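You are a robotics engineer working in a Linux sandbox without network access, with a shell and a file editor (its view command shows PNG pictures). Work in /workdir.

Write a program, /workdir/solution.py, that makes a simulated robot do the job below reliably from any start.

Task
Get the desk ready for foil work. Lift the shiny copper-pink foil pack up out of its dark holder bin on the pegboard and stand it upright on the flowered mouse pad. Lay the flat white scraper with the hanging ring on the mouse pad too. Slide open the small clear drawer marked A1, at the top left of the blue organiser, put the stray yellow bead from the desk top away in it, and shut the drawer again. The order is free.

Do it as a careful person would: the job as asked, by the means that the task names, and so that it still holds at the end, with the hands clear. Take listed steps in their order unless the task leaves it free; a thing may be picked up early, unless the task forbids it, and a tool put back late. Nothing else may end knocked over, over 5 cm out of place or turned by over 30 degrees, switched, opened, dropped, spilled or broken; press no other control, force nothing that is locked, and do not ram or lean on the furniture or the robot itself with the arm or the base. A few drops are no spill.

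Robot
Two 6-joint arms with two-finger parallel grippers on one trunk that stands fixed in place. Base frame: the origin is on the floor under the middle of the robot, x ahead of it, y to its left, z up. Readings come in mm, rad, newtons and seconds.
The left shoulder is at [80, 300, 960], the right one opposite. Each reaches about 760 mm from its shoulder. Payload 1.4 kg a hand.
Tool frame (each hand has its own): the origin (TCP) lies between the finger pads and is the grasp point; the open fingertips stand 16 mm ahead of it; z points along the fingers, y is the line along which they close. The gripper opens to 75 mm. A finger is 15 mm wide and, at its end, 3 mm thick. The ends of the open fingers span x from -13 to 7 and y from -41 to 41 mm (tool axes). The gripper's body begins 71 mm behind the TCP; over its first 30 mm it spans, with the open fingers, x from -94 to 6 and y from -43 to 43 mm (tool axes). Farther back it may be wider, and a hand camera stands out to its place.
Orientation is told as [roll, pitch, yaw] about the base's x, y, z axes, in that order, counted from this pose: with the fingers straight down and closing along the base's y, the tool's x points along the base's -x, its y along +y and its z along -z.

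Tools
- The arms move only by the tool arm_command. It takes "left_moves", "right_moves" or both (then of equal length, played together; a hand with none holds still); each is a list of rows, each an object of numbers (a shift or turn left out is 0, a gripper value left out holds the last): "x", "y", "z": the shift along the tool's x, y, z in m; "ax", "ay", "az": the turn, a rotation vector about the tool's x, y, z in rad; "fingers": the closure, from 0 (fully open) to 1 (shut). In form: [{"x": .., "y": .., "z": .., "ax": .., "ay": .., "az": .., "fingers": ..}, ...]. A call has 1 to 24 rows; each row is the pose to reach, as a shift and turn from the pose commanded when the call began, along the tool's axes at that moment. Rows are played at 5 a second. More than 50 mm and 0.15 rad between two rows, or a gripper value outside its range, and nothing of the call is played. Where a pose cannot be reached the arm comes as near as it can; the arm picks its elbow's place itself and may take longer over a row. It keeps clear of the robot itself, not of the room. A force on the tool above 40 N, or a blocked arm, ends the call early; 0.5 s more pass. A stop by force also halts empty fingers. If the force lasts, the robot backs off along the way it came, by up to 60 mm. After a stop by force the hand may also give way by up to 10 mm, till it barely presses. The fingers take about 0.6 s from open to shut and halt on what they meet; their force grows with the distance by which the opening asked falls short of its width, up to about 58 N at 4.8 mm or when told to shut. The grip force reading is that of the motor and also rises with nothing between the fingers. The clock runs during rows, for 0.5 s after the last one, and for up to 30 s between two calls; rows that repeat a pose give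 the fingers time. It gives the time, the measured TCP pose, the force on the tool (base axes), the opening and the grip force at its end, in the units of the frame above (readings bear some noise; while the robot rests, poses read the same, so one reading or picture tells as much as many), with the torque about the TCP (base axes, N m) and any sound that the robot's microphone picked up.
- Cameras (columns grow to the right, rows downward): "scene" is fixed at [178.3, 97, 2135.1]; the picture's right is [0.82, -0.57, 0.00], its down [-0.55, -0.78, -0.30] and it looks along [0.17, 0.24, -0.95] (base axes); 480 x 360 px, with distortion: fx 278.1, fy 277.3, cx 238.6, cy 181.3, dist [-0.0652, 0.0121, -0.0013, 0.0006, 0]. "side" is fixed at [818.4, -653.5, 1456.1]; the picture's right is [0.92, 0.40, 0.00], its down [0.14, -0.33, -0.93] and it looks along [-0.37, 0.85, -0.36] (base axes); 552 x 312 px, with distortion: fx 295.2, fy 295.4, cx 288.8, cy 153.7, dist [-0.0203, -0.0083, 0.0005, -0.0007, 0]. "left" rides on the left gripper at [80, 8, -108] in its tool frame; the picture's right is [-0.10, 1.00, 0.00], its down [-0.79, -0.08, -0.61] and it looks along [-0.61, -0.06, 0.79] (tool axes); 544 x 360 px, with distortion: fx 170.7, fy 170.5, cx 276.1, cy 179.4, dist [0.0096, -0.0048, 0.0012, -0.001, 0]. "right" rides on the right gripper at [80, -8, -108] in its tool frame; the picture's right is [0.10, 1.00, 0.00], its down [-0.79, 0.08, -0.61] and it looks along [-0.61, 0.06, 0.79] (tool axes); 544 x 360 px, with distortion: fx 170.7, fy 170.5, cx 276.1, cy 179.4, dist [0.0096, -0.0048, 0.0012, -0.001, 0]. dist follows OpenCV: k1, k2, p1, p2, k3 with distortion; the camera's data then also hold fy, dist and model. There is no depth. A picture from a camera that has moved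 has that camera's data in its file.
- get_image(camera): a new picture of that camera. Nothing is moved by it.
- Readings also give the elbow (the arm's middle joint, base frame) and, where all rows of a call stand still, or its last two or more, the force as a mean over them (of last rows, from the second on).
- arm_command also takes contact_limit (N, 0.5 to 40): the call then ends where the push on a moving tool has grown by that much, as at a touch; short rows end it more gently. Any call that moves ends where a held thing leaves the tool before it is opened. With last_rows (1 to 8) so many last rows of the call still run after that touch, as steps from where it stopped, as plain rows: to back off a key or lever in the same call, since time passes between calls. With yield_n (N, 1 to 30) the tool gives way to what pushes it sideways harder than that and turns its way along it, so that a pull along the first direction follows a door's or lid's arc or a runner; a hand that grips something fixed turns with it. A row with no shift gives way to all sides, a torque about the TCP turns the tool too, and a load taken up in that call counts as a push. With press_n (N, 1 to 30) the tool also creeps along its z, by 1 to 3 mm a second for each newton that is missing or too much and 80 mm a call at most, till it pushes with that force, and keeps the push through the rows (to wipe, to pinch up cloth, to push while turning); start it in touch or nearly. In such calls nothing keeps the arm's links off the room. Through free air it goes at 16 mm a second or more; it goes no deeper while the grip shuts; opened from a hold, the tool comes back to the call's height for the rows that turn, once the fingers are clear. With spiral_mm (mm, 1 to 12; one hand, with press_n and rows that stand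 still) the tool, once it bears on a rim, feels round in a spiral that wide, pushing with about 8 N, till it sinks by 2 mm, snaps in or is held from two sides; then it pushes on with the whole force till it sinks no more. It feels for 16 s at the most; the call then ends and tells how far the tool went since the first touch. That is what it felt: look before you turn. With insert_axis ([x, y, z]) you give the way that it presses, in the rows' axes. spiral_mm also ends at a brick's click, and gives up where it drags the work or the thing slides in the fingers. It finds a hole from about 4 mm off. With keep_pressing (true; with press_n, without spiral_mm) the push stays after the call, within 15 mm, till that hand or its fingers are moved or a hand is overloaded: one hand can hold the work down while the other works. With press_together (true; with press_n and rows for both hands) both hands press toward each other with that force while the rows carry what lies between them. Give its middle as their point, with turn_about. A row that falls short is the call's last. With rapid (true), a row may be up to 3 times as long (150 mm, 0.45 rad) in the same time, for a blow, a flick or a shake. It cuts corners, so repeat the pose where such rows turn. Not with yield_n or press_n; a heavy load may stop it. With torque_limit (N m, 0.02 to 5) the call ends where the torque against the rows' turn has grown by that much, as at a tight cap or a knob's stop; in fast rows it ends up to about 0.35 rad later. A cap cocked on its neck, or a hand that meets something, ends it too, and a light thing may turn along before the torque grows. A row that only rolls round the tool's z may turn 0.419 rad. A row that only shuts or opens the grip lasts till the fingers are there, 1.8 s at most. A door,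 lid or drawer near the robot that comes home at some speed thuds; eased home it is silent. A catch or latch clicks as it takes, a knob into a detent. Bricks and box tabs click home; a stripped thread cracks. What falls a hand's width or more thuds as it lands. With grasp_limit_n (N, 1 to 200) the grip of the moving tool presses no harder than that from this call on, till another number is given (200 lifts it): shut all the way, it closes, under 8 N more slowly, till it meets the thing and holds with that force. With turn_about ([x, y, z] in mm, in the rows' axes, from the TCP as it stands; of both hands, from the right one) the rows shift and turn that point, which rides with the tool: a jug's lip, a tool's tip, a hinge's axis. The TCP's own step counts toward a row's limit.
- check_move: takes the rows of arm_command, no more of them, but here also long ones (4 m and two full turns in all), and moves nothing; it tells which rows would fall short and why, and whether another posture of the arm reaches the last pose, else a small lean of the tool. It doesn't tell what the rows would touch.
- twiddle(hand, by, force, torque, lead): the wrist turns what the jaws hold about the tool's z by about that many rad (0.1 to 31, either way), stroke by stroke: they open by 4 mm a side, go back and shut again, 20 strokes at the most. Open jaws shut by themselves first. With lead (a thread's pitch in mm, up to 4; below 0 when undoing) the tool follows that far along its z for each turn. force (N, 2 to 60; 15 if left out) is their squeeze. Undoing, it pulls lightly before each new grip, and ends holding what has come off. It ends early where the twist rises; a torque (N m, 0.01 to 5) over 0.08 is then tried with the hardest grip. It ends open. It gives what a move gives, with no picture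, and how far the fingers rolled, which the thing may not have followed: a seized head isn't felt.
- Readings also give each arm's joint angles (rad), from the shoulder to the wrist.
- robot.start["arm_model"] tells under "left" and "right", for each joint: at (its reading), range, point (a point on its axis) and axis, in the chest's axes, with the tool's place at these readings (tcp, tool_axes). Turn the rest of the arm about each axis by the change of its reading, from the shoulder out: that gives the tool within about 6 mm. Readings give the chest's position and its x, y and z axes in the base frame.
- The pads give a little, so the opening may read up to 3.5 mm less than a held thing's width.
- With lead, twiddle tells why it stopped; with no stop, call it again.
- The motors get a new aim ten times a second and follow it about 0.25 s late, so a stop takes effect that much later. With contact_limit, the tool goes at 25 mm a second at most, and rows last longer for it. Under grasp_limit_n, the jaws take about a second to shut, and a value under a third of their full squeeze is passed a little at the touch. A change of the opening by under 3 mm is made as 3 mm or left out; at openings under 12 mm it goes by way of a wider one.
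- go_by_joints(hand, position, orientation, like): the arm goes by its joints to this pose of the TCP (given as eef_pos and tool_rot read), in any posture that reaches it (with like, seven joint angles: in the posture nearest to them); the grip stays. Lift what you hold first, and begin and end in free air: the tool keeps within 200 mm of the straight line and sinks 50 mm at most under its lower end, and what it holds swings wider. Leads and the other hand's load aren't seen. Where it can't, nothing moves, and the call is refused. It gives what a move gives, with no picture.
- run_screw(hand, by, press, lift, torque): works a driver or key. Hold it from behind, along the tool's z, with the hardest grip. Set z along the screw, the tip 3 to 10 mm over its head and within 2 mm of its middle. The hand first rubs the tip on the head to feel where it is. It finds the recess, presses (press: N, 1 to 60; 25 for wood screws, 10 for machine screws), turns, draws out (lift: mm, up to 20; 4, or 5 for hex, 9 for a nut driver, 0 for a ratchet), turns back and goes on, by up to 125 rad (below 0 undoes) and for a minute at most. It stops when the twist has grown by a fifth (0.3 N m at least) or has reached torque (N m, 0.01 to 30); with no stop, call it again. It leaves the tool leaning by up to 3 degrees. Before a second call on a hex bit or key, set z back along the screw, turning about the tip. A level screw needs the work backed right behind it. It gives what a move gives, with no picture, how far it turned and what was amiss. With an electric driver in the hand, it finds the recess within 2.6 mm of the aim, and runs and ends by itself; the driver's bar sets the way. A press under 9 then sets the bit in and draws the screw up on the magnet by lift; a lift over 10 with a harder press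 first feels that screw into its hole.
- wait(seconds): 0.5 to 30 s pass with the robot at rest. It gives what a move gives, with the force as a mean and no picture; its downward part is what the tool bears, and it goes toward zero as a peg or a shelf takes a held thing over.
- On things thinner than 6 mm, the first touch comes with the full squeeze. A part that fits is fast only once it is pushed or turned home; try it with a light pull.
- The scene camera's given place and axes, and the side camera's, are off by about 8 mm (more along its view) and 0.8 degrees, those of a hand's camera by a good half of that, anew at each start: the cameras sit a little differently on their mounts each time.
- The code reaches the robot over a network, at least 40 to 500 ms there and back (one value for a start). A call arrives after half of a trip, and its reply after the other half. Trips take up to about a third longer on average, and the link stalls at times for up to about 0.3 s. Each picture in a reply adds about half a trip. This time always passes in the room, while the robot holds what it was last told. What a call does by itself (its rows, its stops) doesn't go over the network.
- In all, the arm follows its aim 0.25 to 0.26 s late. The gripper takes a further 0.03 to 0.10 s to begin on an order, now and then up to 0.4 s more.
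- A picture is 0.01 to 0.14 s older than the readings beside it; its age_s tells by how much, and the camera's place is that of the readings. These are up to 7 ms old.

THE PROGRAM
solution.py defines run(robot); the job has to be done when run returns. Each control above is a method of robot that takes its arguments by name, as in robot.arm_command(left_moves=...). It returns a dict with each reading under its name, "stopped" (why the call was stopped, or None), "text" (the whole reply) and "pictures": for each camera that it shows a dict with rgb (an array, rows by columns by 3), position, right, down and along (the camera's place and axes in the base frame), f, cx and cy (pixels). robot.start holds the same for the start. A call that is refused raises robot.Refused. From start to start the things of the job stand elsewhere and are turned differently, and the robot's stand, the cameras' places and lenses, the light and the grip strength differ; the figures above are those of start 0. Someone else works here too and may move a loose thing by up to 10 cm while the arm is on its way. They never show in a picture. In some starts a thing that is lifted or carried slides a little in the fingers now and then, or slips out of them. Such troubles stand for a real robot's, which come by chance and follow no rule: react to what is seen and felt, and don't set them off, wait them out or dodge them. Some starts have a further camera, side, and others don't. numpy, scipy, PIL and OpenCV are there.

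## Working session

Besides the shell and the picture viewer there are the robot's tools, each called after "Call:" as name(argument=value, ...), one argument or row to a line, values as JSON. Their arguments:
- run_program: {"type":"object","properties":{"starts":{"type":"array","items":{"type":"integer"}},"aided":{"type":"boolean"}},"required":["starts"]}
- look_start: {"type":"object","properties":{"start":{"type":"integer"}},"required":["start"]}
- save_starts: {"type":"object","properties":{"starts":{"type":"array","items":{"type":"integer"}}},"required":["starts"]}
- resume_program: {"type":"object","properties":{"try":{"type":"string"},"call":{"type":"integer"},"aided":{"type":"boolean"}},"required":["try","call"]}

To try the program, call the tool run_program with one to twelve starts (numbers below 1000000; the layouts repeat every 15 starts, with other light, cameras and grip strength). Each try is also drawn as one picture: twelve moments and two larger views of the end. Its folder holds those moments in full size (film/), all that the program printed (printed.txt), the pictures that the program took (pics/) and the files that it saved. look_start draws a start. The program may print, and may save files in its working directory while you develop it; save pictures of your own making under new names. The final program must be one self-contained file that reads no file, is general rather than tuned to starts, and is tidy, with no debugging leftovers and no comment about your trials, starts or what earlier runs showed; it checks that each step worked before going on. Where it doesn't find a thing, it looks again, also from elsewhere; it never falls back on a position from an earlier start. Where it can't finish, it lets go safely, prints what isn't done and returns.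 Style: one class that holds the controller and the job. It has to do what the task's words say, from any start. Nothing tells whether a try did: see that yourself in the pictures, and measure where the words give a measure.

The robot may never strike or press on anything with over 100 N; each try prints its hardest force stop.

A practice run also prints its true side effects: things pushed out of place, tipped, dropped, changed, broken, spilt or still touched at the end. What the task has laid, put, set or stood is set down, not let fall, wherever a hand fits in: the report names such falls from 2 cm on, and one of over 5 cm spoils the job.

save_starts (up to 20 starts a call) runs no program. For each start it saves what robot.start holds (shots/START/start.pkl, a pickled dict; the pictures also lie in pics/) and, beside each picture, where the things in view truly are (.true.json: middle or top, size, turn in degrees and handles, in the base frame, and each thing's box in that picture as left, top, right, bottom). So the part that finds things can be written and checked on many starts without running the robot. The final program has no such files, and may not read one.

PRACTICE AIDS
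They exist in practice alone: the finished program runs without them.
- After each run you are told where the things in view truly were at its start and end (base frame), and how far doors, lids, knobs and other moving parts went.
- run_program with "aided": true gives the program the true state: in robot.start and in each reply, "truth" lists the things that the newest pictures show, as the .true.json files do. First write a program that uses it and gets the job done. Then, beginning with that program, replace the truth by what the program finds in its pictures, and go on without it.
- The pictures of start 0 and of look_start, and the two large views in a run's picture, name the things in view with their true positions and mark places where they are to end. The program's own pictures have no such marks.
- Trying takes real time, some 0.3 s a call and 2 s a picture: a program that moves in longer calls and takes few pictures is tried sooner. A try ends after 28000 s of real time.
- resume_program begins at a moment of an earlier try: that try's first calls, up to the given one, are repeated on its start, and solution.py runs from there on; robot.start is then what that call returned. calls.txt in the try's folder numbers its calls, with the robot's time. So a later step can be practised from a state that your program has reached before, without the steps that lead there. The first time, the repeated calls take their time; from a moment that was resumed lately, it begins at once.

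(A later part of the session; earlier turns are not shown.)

```bash
cd /workdir; mkdir -p tools v; cat > tools/common.py <<'E'
import pickle, json, numpy as np, cv2, glob, os
def load(s): return pickle.load(open(f'/workdir/shots/{s}/start.pkl','rb'))
def truth(s,cam='scene'): return json.load(open(f'/workdir/shots/{s}/pics/000_{cam}.true.json'))['things']
def save(name,rgb): cv2.imwrite(f'/workdir/v/{name}.png',cv2.cvtColor(np.ascontiguousarray(rgb),cv2.COLOR_RGB2BGR))
def up(im,k): return cv2.resize(im,None,fx=k,fy=k,interpolation=cv2.INTER_CUBIC)
def tile(ims,n):
    h=max(i.shape[0] for i in ims); w=max(i.shape[1] for i in ims)
    rows=(len(ims)+n-1)//n
    out=np.zeros((rows*h,n*w,3),np.uint8)
    for k,i in enumerate(ims):
        if i.ndim==2: i=np.dstack([i]*3)
        out[k//n*h:k//n*h+i.shape[0],k%n*w:k%n*w+i.shape[1]]=i
    return out
def label(im,t):
    im=np.ascontiguousarray(im).copy(); cv2.putText(im,str(t),(4,16),0,0.55,(0,0,0),3); cv2.putText(im,str(t),(4,16),0,0.55,(255,255,0),1); return im
E
cd tools; python3 -c "
from common import *
for s in range(20):
    d=load(s); T=truth(s)
    print(s,list(d['pictures']),d['left_eef_pos'],d['right_eef_pos'],d['chest position'],'scene',d['pictures']['scene']['position'],d['pictures']['scene']['rgb'].shape,d['pictures']['scene']['f'],d['pictures']['left']['rgb'].shape,d['pictures']['left']['f'])
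    seen=set()
    for t in T:
        if t['name'] in('foil flake pack','mouse pad','scraper','chunky bead','bead organiser top row first drawer'):
            print('    ',t['name'][:12],t.get('centre',t.get('top')),t['size'],t['yaw'],t.get('tilt'),t.get('foot_top_z'), 'vis' if 'box' in t else '')
    print('    ',[(t['handles'],t['shut_open']) for t in T if t['name']=='bead organiser drawer'][:1])
    print('    ',sorted(set(t['name'] for t in T)-{'foil flake pack','mouse pad','scraper','chunky bead','bead organiser top row first drawer'}))
"
```

```text
0 ['scene', 'right', 'left', 'side'] [398.3, 301.1, 884.8] [396.1, -299.1, 884.1] [-0.0, -0.0, 959.9] scene [ 178.3   97.  2135.1] (360, 480, 3) 278.1 (360, 544, 3) 170.7
     foil flake p [391.0, 658.0, 1244.0] [60.0, 25.0, 130.0] -45.0 0 [1179.0, 1309.0] vis
     mouse pad [480.0, -21.0, 736.0] [250.0, 190.0, 3.0] -152.0 0 [735.0, 738.0] vis
     scraper [432.0, 220.0, 739.0] [32.0, 8.0, 117.0] -45.0 90 [735.0, 743.0] vis
     chunky bead [354.0, 99.0, 743.0] [21.0, 21.0, 17.0] -147.0 0 [735.0, 752.0] 
     bead organis [661.0, 284.0, 897.0] [62.0, 132.0] -61.0 None None 
     [([[591.0, 245.0, 909.0]], [0.0, 101.0])]
     ['bead organiser drawer', 'hand cream tube', 'radio charger', 'two-way radio', 'two-way radio talk button', 'two-way radio volume knob']
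1 ['scene', 'right', 'left', 'side'] [394.5, 297.5, 888.4] [397.0, -298.6, 883.9] [0.0, 0.2, 960.1] scene [ 136.2   -4.6 2142.4] (360, 480, 3) 262.5 (360, 544, 3) 170.7
     foil flake p [391.0, 729.0, 1244.0] [60.0, 25.0, 130.0] -45.0 0 [1179.0, 1309.0] vis
     mouse pad [500.0, -30.0, 736.0] [250.0, 190.0, 3.0] -107.0 0 [735.0, 738.0] vis
     scraper [432.0, 291.0, 739.0] [32.0, 8.0, 117.0] -45.0 90 [735.0, 743.0] vis
     chunky bead [303.0, 199.0, 743.0] [21.0, 21.0, 17.0] 138.0 0 [735.0, 752.0] 
     [([[591.0, 316.0, 909.0]], [0.0, 101.0])]
     ['bead organiser drawer', 'hand cream tube', 'spray glue can', 'two-way radio', 'two-way radio talk button', 'two-way radio volume knob']
2 ['scene', 'right', 'left', 'side'] [398.0, 297.9, 884.8] [397.7, -299.1, 884.1] [0.1, -0.1, 959.9] scene [  858.  -1102.9  1358.8] (360, 480, 3) 425.4 (360, 544, 3) 170.7
     foil flake p [391.0, 658.0, 1244.0] [60.0, 25.0, 130.0] -45.0 0 [1179.0, 1309.0] vis
     mouse pad [516.0, -58.0, 736.0] [250.0, 190.0, 3.0] 112.0 0 [735.0, 738.0] vis
     scraper [432.0, 220.0, 739.0] [32.0, 8.0, 117.0] -45.0 90 [735.0, 743.0] vis
     chunky bead [328.0, 78.0, 743.0] [21.0, 21.0, 17.0] 62.0 0 [735.0, 752.0] vis
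     [([[591.0, 245.0, 909.0]], [0.0, 101.0])]
     ['bead organiser drawer', 'hand cream tube', 'radio charger', 'two-way radio', 'two-way radio talk button', 'two-way radio volume knob']
3 ['scene', 'right', 'left', 'side'] [396.6, 299.5, 885.2] [397.3, -298.6, 884.1] [0.0, -0.1, 960.0] scene [ 305.    60.5 2142.7] (360, 480, 3) 269.0 (360, 544, 3) 170.7
     foil flake p [391.0, 588.0, 1244.0] [60.0, 25.0, 130.0] -45.0 0 [1179.0, 1309.0] vis
     mouse pad [447.0, -127.0, 736.0] [250.0, 190.0, 3.0] -131.0 0 [735.0, 738.0] vis
     scraper [432.0, 150.0, 739.0] [32.0, 8.0, 117.0] -45.0 90 [735.0, 743.0] vis
     chunky bead [412.0, 45.0, 743.0] [21.0, 21.0, 17.0] -148.0 0 [735.0, 752.0] 
     bead organis [661.0, 213.0, 897.0] [62.0, 132.0] -61.0 None None 
     [([[591.0, 174.0, 909.0]], [0.0, 101.0])]
     ['bead organiser drawer', 'radio charger', 'two-way radio', 'two-way radio talk button', 'two-way radio volume knob']
4 ['scene', 'right', 'left', 'side'] [395.4, 297.7, 889.2] [396.6, -299.7, 884.1] [-0.1, 0.1, 959.9] scene [ 126.1  -55.6 2100. ] (360, 480, 3) 261.8 (360, 544, 3) 170.7
     foil flake p [379.0, 652.0, 1244.0] [60.0, 25.0, 130.0] 132.0 0 [1179.0, 1309.0] vis
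     mouse pad [478.0, -27.0, 736.0] [250.0, 190.0, 3.0] 172.0 0 [735.0, 738.0] vis
     scraper [432.0, 220.0, 739.0] [32.0, 8.0, 117.0] -45.0 90 [735.0, 743.0] vis
     chunky bead [305.0, 103.0, 743.0] [21.0, 21.0, 17.0] -138.0 0 [735.0, 752.0] 
     bead organis [661.0, 284.0, 897.0] [62.0, 132.0] -61.0 None None 
     [([[591.0, 245.0, 909.0]], [0.0, 101.0])]
     ['bead organiser drawer', 'hand cream tube', 'radio charger', 'two-way radio', 'two-way radio talk button', 'two-way radio volume knob']
5 ['scene', 'right', 'left', 'side'] [397.7, 297.3, 885.6] [398.7, -299.9, 884.4] [-0.0, -0.1, 960.0] scene [ 119.4   42.9 2137.6] (360, 480, 3) 307.3 (360, 544, 3) 170.7
     foil flake p [462.0, 658.0, 1244.0] [60.0, 25.0, 130.0] -45.0 0 [1179.0, 1309.0] vis
     mouse pad [608.0, -133.0, 736.0] [250.0, 190.0, 3.0] 124.0 0 [735.0, 738.0] vis
     scraper [503.0, 220.0, 739.0] [32.0, 8.0, 117.0] -45.0 90 [735.0, 743.0] vis
     chunky bead [461.0, 52.0, 743.0] [21.0, 21.0, 17.0] -146.0 0 [735.0, 752.0] 
     bead organis [732.0, 284.0, 897.0] [62.0, 132.0] -61.0 None None 
     [([[662.0, 245.0, 909.0]], [0.0, 101.0])]
     ['bead organiser drawer', 'hand cream tube', 'radio charger', 'two-way radio', 'two-way radio talk button', 'two-way radio volume knob']
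6 ['scene', 'right', 'left', 'side'] [397.3, 299.9, 885.3] [397.3, -298.9, 884.4] [-0.3, -0.1, 960.0] scene [ 249.8  -35.6 2149.6] (360, 480, 3) 245.6 (360, 544, 3) 170.7
     foil flake p [426.0, 694.0, 1244.0] [60.0, 25.0, 130.0] -45.0 0 [1179.0, 1309.0] vis
     mouse pad [574.0, -34.0, 736.0] [250.0, 190.0, 3.0] 131.0 0 [735.0, 738.0] vis
     scraper [468.0, 256.0, 739.0] [32.0, 8.0, 117.0] -45.0 90 [735.0, 743.0] vis
     chunky bead [360.0, 67.0, 743.0] [21.0, 21.0, 17.0] 78.0 0 [735.0, 752.0] 
     [([[627.0, 280.0, 909.0]], [0.0, 101.0])]
     ['bead organiser drawer', 'hand cream tube', 'radio charger', 'two-way radio', 'two-way radio talk button', 'two-way radio volume knob']
7 ['scene', 'right', 'left', 'side'] [397.6, 300.6, 885.7] [398.8, -296.6, 884.4] [0.1, -0.2, 960.3] scene [ 180.1  118.7 2155.7] (360, 480, 3) 271.7 (360, 544, 3) 170.7
     foil flake p [356.0, 694.0, 1244.0] [60.0, 25.0, 130.0] -45.0 0 [1179.0, 1309.0] vis
     mouse pad [521.0, -5.0, 736.0] [250.0, 190.0, 3.0] -40.0 0 [735.0, 738.0] vis
     scraper [397.0, 256.0, 739.0] [32.0, 8.0, 117.0] -45.0 90 [735.0, 743.0] vis
     chunky bead [306.0, 15.0, 743.0] [21.0, 21.0, 17.0] -50.0 0 [735.0, 752.0] 
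     [([[556.0, 280.0, 909.0]], [0.0, 101.0])]
     ['bead organiser drawer', 'hand cream tube', 'spray glue can', 'two-way radio', 'two-way radio talk button', 'two-way radio volume knob']
8 ['scene', 'right', 'left', 'side'] [307.2, 298.4, 885.0] [397.0, -300.0, 884.0] [-0.0, 0.0, 959.9] scene [ 181.4  119.5 2146.9] (360, 480, 3) 275.9 (360, 544, 3) 170.7
     foil flake p [320.0, 658.0, 1244.0] [60.0, 25.0, 130.0] -45.0 0 [1179.0, 1309.0] vis
     mouse pad [460.0, -26.0, 736.0] [250.0, 190.0, 3.0] 154.0 0 [735.0, 738.0] vis
     scraper [362.0, 220.0, 739.0] [32.0, 8.0, 117.0] -45.0 90 [735.0, 743.0] vis
     chunky bead [249.0, 71.0, 743.0] [21.0, 21.0, 17.0] 7.0 0 [735.0, 752.0] 
     [([[521.0, 245.0, 909.0]], [0.0, 101.0])]
     ['bead organiser drawer', 'hand cream tube', 'radio charger', 'sealed snap tub', 'spray glue can', 'two-way radio', 'two-way radio talk button', 'two-way radio volume knob']
9 ['scene', 'right', 'left', 'side'] [397.7, 297.6, 885.4] [397.3, -297.6, 884.1] [-0.0, 0.0, 959.9] scene [ -39.2  237.  2098.3] (360, 480, 3) 379.9 (360, 544, 3) 170.7
     foil flake p [356.0, 623.0, 1244.0] [60.0, 25.0, 130.0] -45.0 0 [1179.0, 1309.0] vis
     mouse pad [450.0, -132.0, 736.0] [250.0, 190.0, 3.0] -141.0 0 [735.0, 738.0] vis
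     scraper [397.0, 185.0, 739.0] [32.0, 8.0, 117.0] -45.0 90 [735.0, 743.0] vis
     chunky bead [294.0, 13.0, 743.0] [21.0, 21.0, 17.0] -180.0 0 [735.0, 752.0] vis
     [([[556.0, 210.0, 909.0]], [0.0, 101.0])]
     ['bead organiser drawer', 'hand cream tube', 'radio charger', 'two-way radio', 'two-way radio talk button', 'two-way radio volume knob']
10 ['scene', 'right', 'left', 'side'] [397.2, 297.4, 885.2] [397.2, -299.4, 884.3] [0.1, 0.0, 960.0] scene [ 119.9  -98.8 2081.4] (360, 480, 3) 264.6 (360, 544, 3) 170.7
     foil flake p [426.0, 623.0, 1244.0] [60.0, 25.0, 130.0] -45.0 0 [1179.0, 1309.0] vis
     mouse pad [543.0, -76.0, 736.0] [250.0, 190.0, 3.0] -114.0 0 [735.0, 738.0] vis
     scraper [468.0, 185.0, 739.0] [32.0, 8.0, 117.0] -45.0 90 [735.0, 743.0] vis
     chunky bead [361.0, 12.0, 743.0] [21.0, 21.0, 17.0] 127.0 0 [735.0, 752.0] 
     bead organis [697.0, 248.0, 897.0] [62.0, 132.0] -61.0 None None 
     [([[627.0, 210.0, 909.0]], [0.0, 101.0])]
     ['bead organiser drawer', 'radio charger', 'two-way radio', 'two-way radio talk button', 'two-way radio volume knob']
11 ['scene', 'right', 'left', 'side'] [397.3, 299.6, 885.1] [397.3, -299.6, 884.3] [-0.1, -0.0, 959.9] scene [ -309.1 -1475.3  1502.4] (360, 480, 3) 450.1 (360, 544, 3) 170.7
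     foil flake p [356.0, 623.0, 1244.0] [60.0, 25.0, 130.0] -45.0 0 [1179.0, 1309.0] vis
     mouse pad [494.0, -151.0, 736.0] [250.0, 190.0, 3.0] 65.0 0 [735.0, 738.0] vis
     scraper [397.0, 185.0, 739.0] [32.0, 8.0, 117.0] -45.0 90 [735.0, 743.0] vis
     chunky bead [301.0, -45.0, 743.0] [21.0, 21.0, 17.0] -176.0 0 [735.0, 752.0] vis
     [([[556.0, 210.0, 909.0]], [0.0, 101.0])]
     ['bead organiser drawer', 'hand cream tube', 'radio charger', 'two-way radio', 'two-way radio talk button', 'two-way radio volume knob']
12 ['scene', 'right', 'left', 'side'] [396.7, 297.8, 884.7] [397.7, -299.7, 883.1] [0.1, -0.1, 960.1] scene [ 779.2 -730.9 1285.3] (360, 480, 3) 330.8 (360, 544, 3) 170.7
     foil flake p [462.0, 658.0, 1244.0] [60.0, 25.0, 130.0] -45.0 0 [1179.0, 1309.0] vis
     mouse pad [523.0, 26.0, 736.0] [250.0, 190.0, 3.0] -123.0 0 [735.0, 738.0] vis
     scraper [503.0, 220.0, 739.0] [32.0, 8.0, 117.0] -45.0 90 [735.0, 743.0] vis
     chunky bead [371.0, 91.0, 743.0] [21.0, 21.0, 17.0] -154.0 0 [735.0, 752.0] vis
     bead organis [732.0, 284.0, 897.0] [62.0, 132.0] -61.0 None None 
     [([[662.0, 245.0, 909.0]], [0.0, 101.0])]
     ['bead organiser drawer', 'hand cream tube', 'radio charger', 'two-way radio', 'two-way radio talk button', 'two-way radio volume knob']
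13 ['scene', 'right', 'left', 'side'] [398.3, 297.5, 885.0] [397.4, -298.4, 884.3] [0.0, -0.0, 960.0] scene [ 111.8  214.1 2120.7] (360, 480, 3) 382.8 (360, 544, 3) 170.7
     foil flake p [414.0, 617.0, 1244.0] [60.0, 25.0, 130.0] 129.0 0 [1179.0, 1309.0] vis
     mouse pad [551.0, -73.0, 736.0] [250.0, 190.0, 3.0] 105.0 0 [735.0, 738.0] vis
     scraper [468.0, 185.0, 739.0] [32.0, 8.0, 117.0] -45.0 90 [735.0, 743.0] vis
     chunky bead [343.0, -4.0, 743.0] [21.0, 21.0, 17.0] 21.0 0 [735.0, 752.0] vis
     bead organis [697.0, 248.0, 897.0] [62.0, 132.0] -61.0 None None 
     [([[627.0, 210.0, 909.0]], [0.0, 101.0])]
     ['bead organiser drawer', 'two-way radio', 'two-way radio talk button', 'two-way radio volume knob', 'vinyl plotter go button']
14 ['scene', 'right', 'left', 'side'] [393.8, 297.4, 888.9] [398.7, -298.8, 884.4] [-0.1, -0.2, 960.1] scene [  -63.1 -1086.3  1466. ] (360, 480, 3) 409.3 (360, 544, 3) 170.7
     foil flake p [426.0, 694.0, 1244.0] [60.0, 25.0, 130.0] -45.0 0 [1179.0, 1309.0] vis
     mouse pad [559.0, -34.0, 736.0] [250.0, 190.0, 3.0] -12.0 0 [735.0, 738.0] vis
     scraper [468.0, 256.0, 739.0] [32.0, 8.0, 117.0] -45.0 90 [735.0, 743.0] vis
     chunky bead [280.0, 52.0, 743.0] [21.0, 21.0, 17.0] 150.0 0 [735.0, 752.0] vis
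     [([[627.0, 280.0, 909.0]], [0.0, 101.0])]
     ['bead organiser drawer', 'hand cream tube', 'radio charger', 'two-way radio', 'two-way radio talk button', 'two-way radio volume knob']
15 ['scene', 'right', 'left', 'side'] [398.3, 301.2, 884.9] [396.1, -299.2, 884.1] [0.1, -0.1, 959.8] scene [  25.5  227.4 2101. ] (360, 480, 3) 370.1 (360, 544, 3) 170.7
     foil flake p [391.0, 658.0, 1244.0] [60.0, 25.0, 130.0] -45.0 0 [1179.0, 1309.0] vis
     mouse pad [480.0, -21.0, 736.0] [250.0, 190.0, 3.0] -152.0 0 [735.0, 738.0] vis
     scraper [432.0, 220.0, 739.0] [32.0, 8.0, 117.0] -45.0 90 [735.0, 743.0] vis
     chunky bead [354.0, 99.0, 743.0] [21.0, 21.0, 17.0] -147.0 0 [735.0, 752.0] vis
     bead organis [661.0, 284.0, 897.0] [62.0, 132.0] -61.0 None None 
     [([[591.0, 245.0, 909.0]], [0.0, 101.0])]
     ['bead organiser drawer', 'hand cream tube', 'radio charger', 'two-way radio', 'two-way radio talk button', 'two-way radio volume knob']
16 ['scene', 'right', 'left', 'side'] [394.2, 302.8, 888.0] [397.0, -298.6, 884.1] [-0.0, -0.2, 960.0] scene [ 269.8   41.2 2175.6] (360, 480, 3) 243.7 (360, 544, 3) 170.7
     foil flake p [391.0, 729.0, 1244.0] [60.0, 25.0, 130.0] -45.0 0 [1179.0, 1309.0] vis
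     mouse pad [500.0, -30.0, 736.0] [250.0, 190.0, 3.0] -107.0 0 [735.0, 738.0] vis
     scraper [432.0, 291.0, 739.0] [32.0, 8.0, 117.0] -45.0 90 [735.0, 743.0] 
     chunky bead [303.0, 199.0, 743.0] [21.0, 21.0, 17.0] 138.0 0 [735.0, 752.0] 
     [([[591.0, 316.0, 909.0]], [0.0, 101.0])]
     ['bead organiser drawer', 'hand cream tube', 'spray glue can', 'two-way radio', 'two-way radio talk button', 'two-way radio volume knob']
17 ['scene', 'right', 'left', 'side'] [397.8, 297.9, 884.8] [397.6, -299.0, 884.3] [0.1, -0.0, 960.0] scene [ 186.6   83.5 2149.3] (360, 480, 3) 282.5 (360, 544, 3) 170.7
     foil flake p [391.0, 658.0, 1244.0] [60.0, 25.0, 130.0] -45.0 0 [1179.0, 1309.0] vis
     mouse pad [516.0, -58.0, 736.0] [250.0, 190.0, 3.0] 112.0 0 [735.0, 738.0] vis
     scraper [432.0, 220.0, 739.0] [32.0, 8.0, 117.0] -45.0 90 [735.0, 743.0] vis
     chunky bead [328.0, 78.0, 743.0] [21.0, 21.0, 17.0] 62.0 0 [735.0, 752.0] 
     [([[591.0, 245.0, 909.0]], [0.0, 101.0])]
     ['bead organiser drawer', 'hand cream tube', 'radio charger', 'two-way radio', 'two-way radio talk button', 'two-way radio volume knob']
18 ['scene', 'right', 'left', 'side'] [396.7, 299.4, 885.0] [397.2, -298.6, 884.1] [0.0, 0.0, 960.0] scene [ 2.4490e+02 -4.0000e-01  2.1308e+03] (360, 480, 3) 253.4 (360, 544, 3) 170.7
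     foil flake p [391.0, 588.0, 1244.0] [60.0, 25.0, 130.0] -45.0 0 [1179.0, 1309.0] vis
     mouse pad [447.0, -127.0, 736.0] [250.0, 190.0, 3.0] -131.0 0 [735.0, 738.0] vis
     scraper [432.0, 150.0, 739.0] [32.0, 8.0, 117.0] -45.0 90 [735.0, 743.0] vis
     chunky bead [412.0, 45.0, 743.0] [21.0, 21.0, 17.0] -148.0 0 [735.0, 752.0] 
     bead organis [661.0, 213.0, 897.0] [62.0, 132.0] -61.0 None None 
     [([[591.0, 174.0, 909.0]], [0.0, 101.0])]
     ['bead organiser drawer', 'hand cream tube', 'radio charger', 'two-way radio', 'two-way radio talk button', 'two-way radio volume knob']
19 ['scene', 'right', 'left', 'side'] [395.4, 297.4, 889.4] [396.5, -299.6, 884.0] [-0.0, 0.2, 959.9] scene [ 167.   -91.6 2099.2] (360, 480, 3) 249.5 (360, 544, 3) 170.7
     foil flake p [379.0, 652.0, 1244.0] [60.0, 25.0, 130.0] 132.0 0 [1179.0, 1309.0] vis
     mouse pad [478.0, -27.0, 736.0] [250.0, 190.0, 3.0] 172.0 0 [735.0, 738.0] vis
     scraper [432.0, 220.0, 739.0] [32.0, 8.0, 117.0] -45.0 90 [735.0, 743.0] vis
     chunky bead [305.0, 103.0, 743.0] [21.0, 21.0, 17.0] -138.0 0 [735.0, 752.0] 
     bead organis [661.0, 284.0, 897.0] [62.0, 132.0] -61.0 None None 
     [([[591.0, 245.0, 909.0]], [0.0, 101.0])]
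     ['bead organiser drawer', 'hand cream tube', 'radio charger', 'two-way radio', 'two-way radio talk button', 'two-way radio volume knob']
```

```bash
cd /workdir/tools; python3 -c "
from common import *
save('a',up(load(0)['pictures']['scene']['rgb'],3))
save('b',tile([label(load(s)['pictures']['scene']['rgb'],s) for s in range(1,10)],3))
save('c',tile([label(load(s)['pictures']['scene']['rgb'],s) for s in range(10,19)],3))
"
```

```text
(no output)
```

View /workdir/v/a.png

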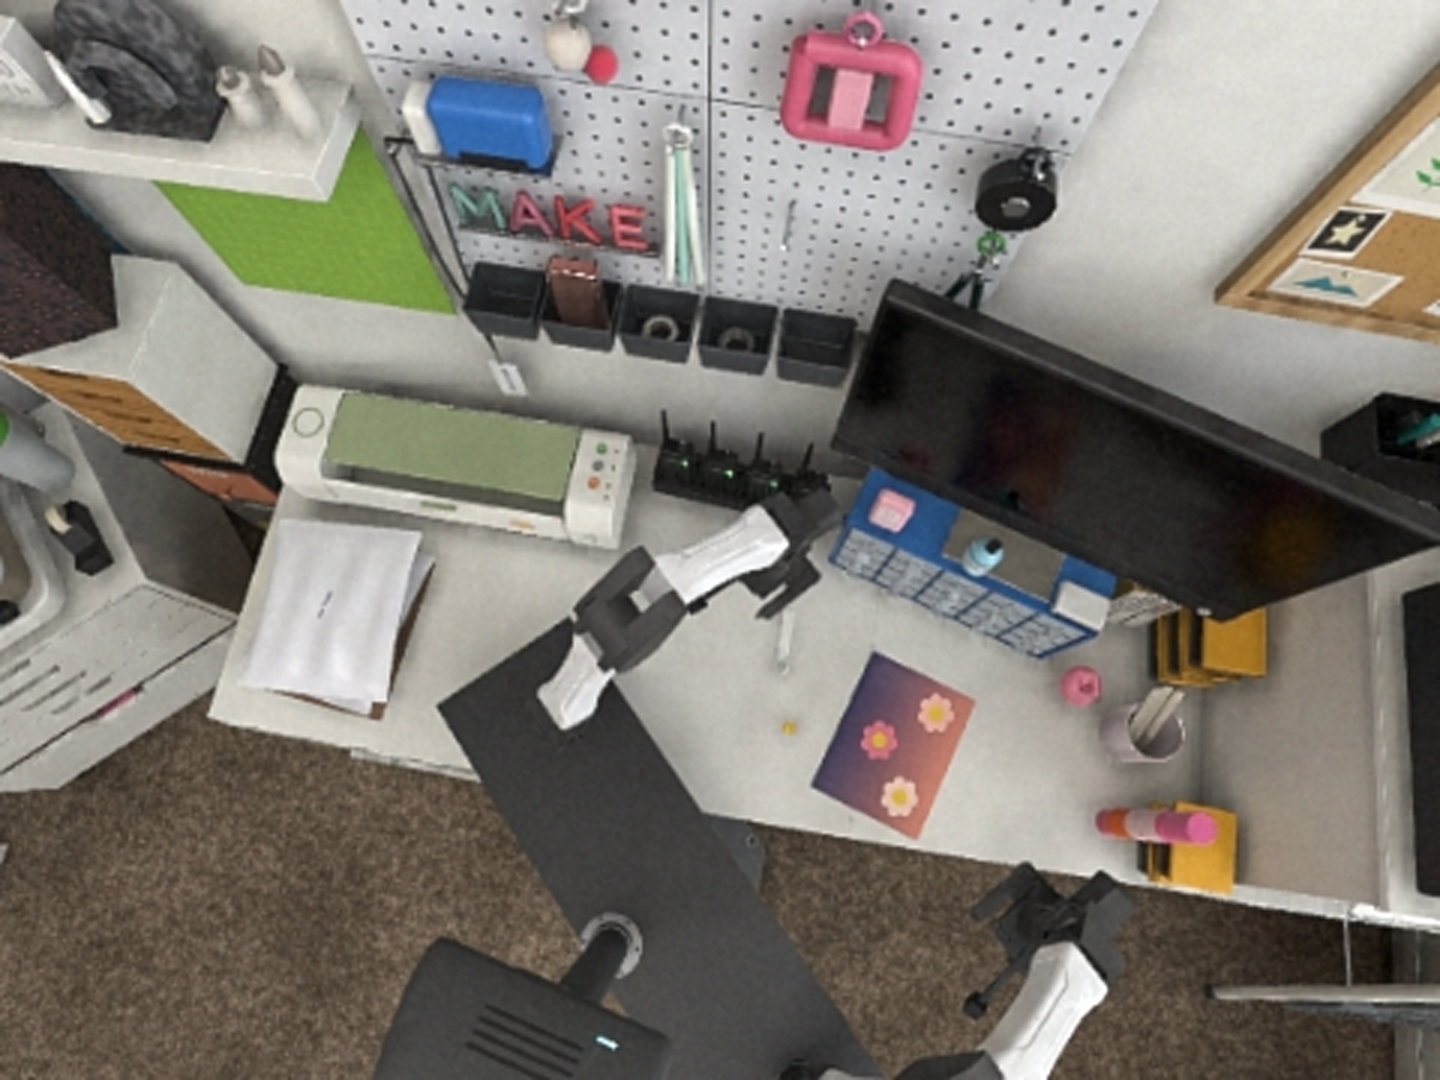

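View /workdir/v/b.png

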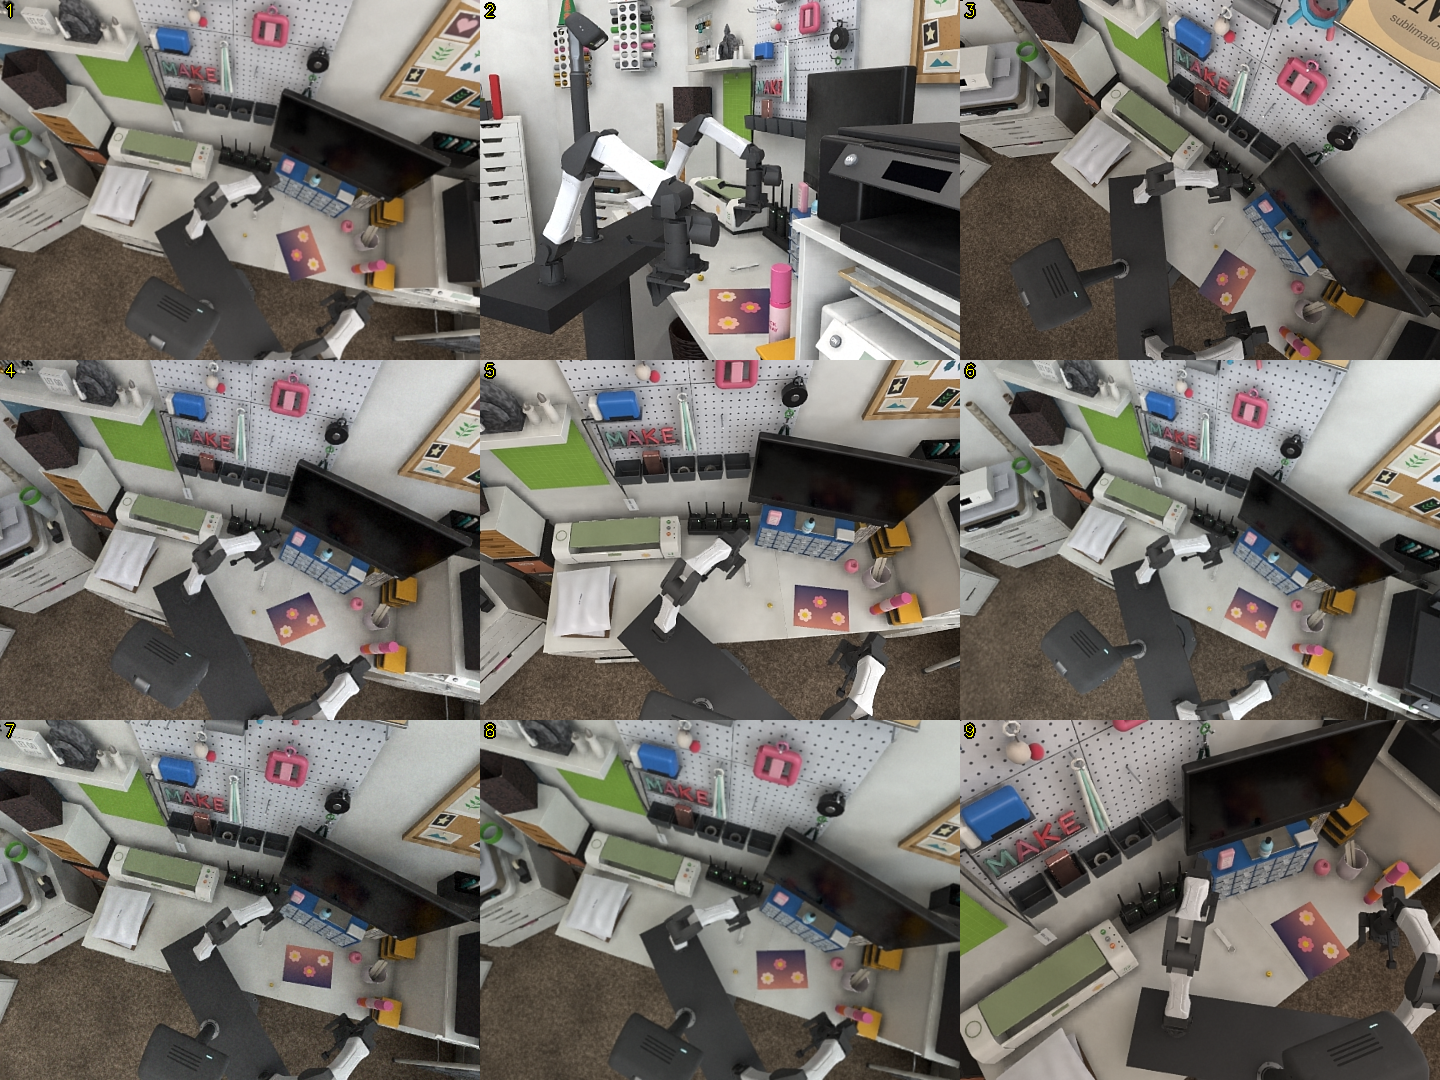

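View /workdir/v/c.png

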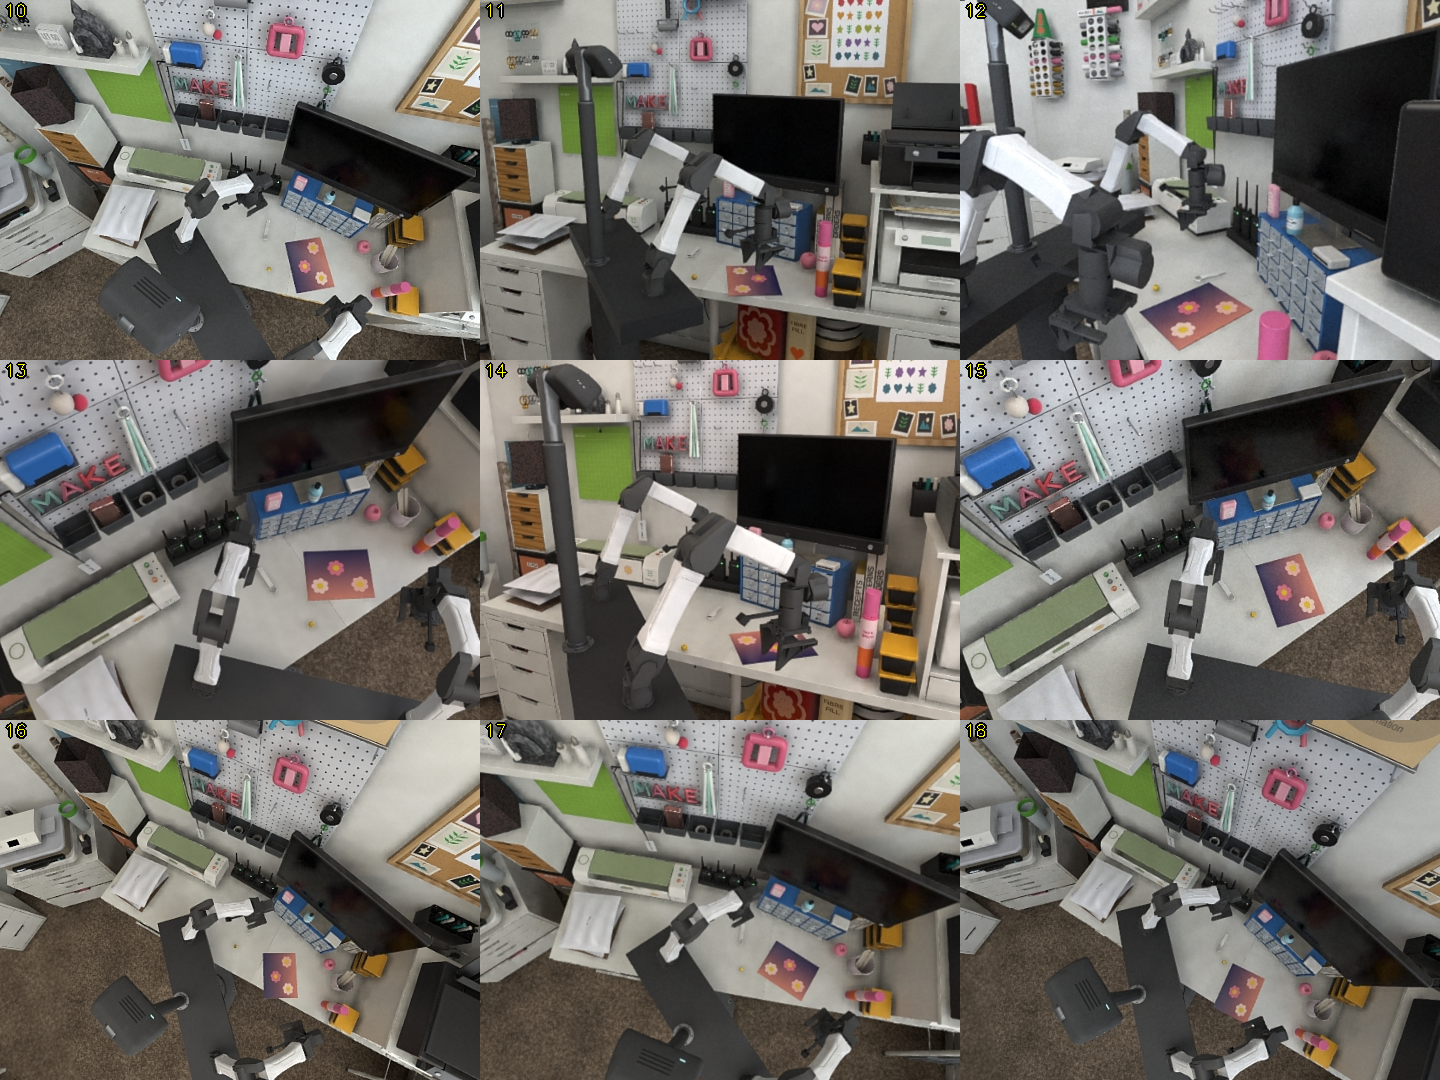

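```bash
cd /workdir/tools; python3 -c "
from common import *
save('a',tile([up(load(0)['pictures'][c]['rgb'],2) for c in ('left','right')],1))
save('b',tile([label(load(s)['pictures']['side']['rgb'],s) for s in range(0,12)],3))
"
```

```text
(no output)
```

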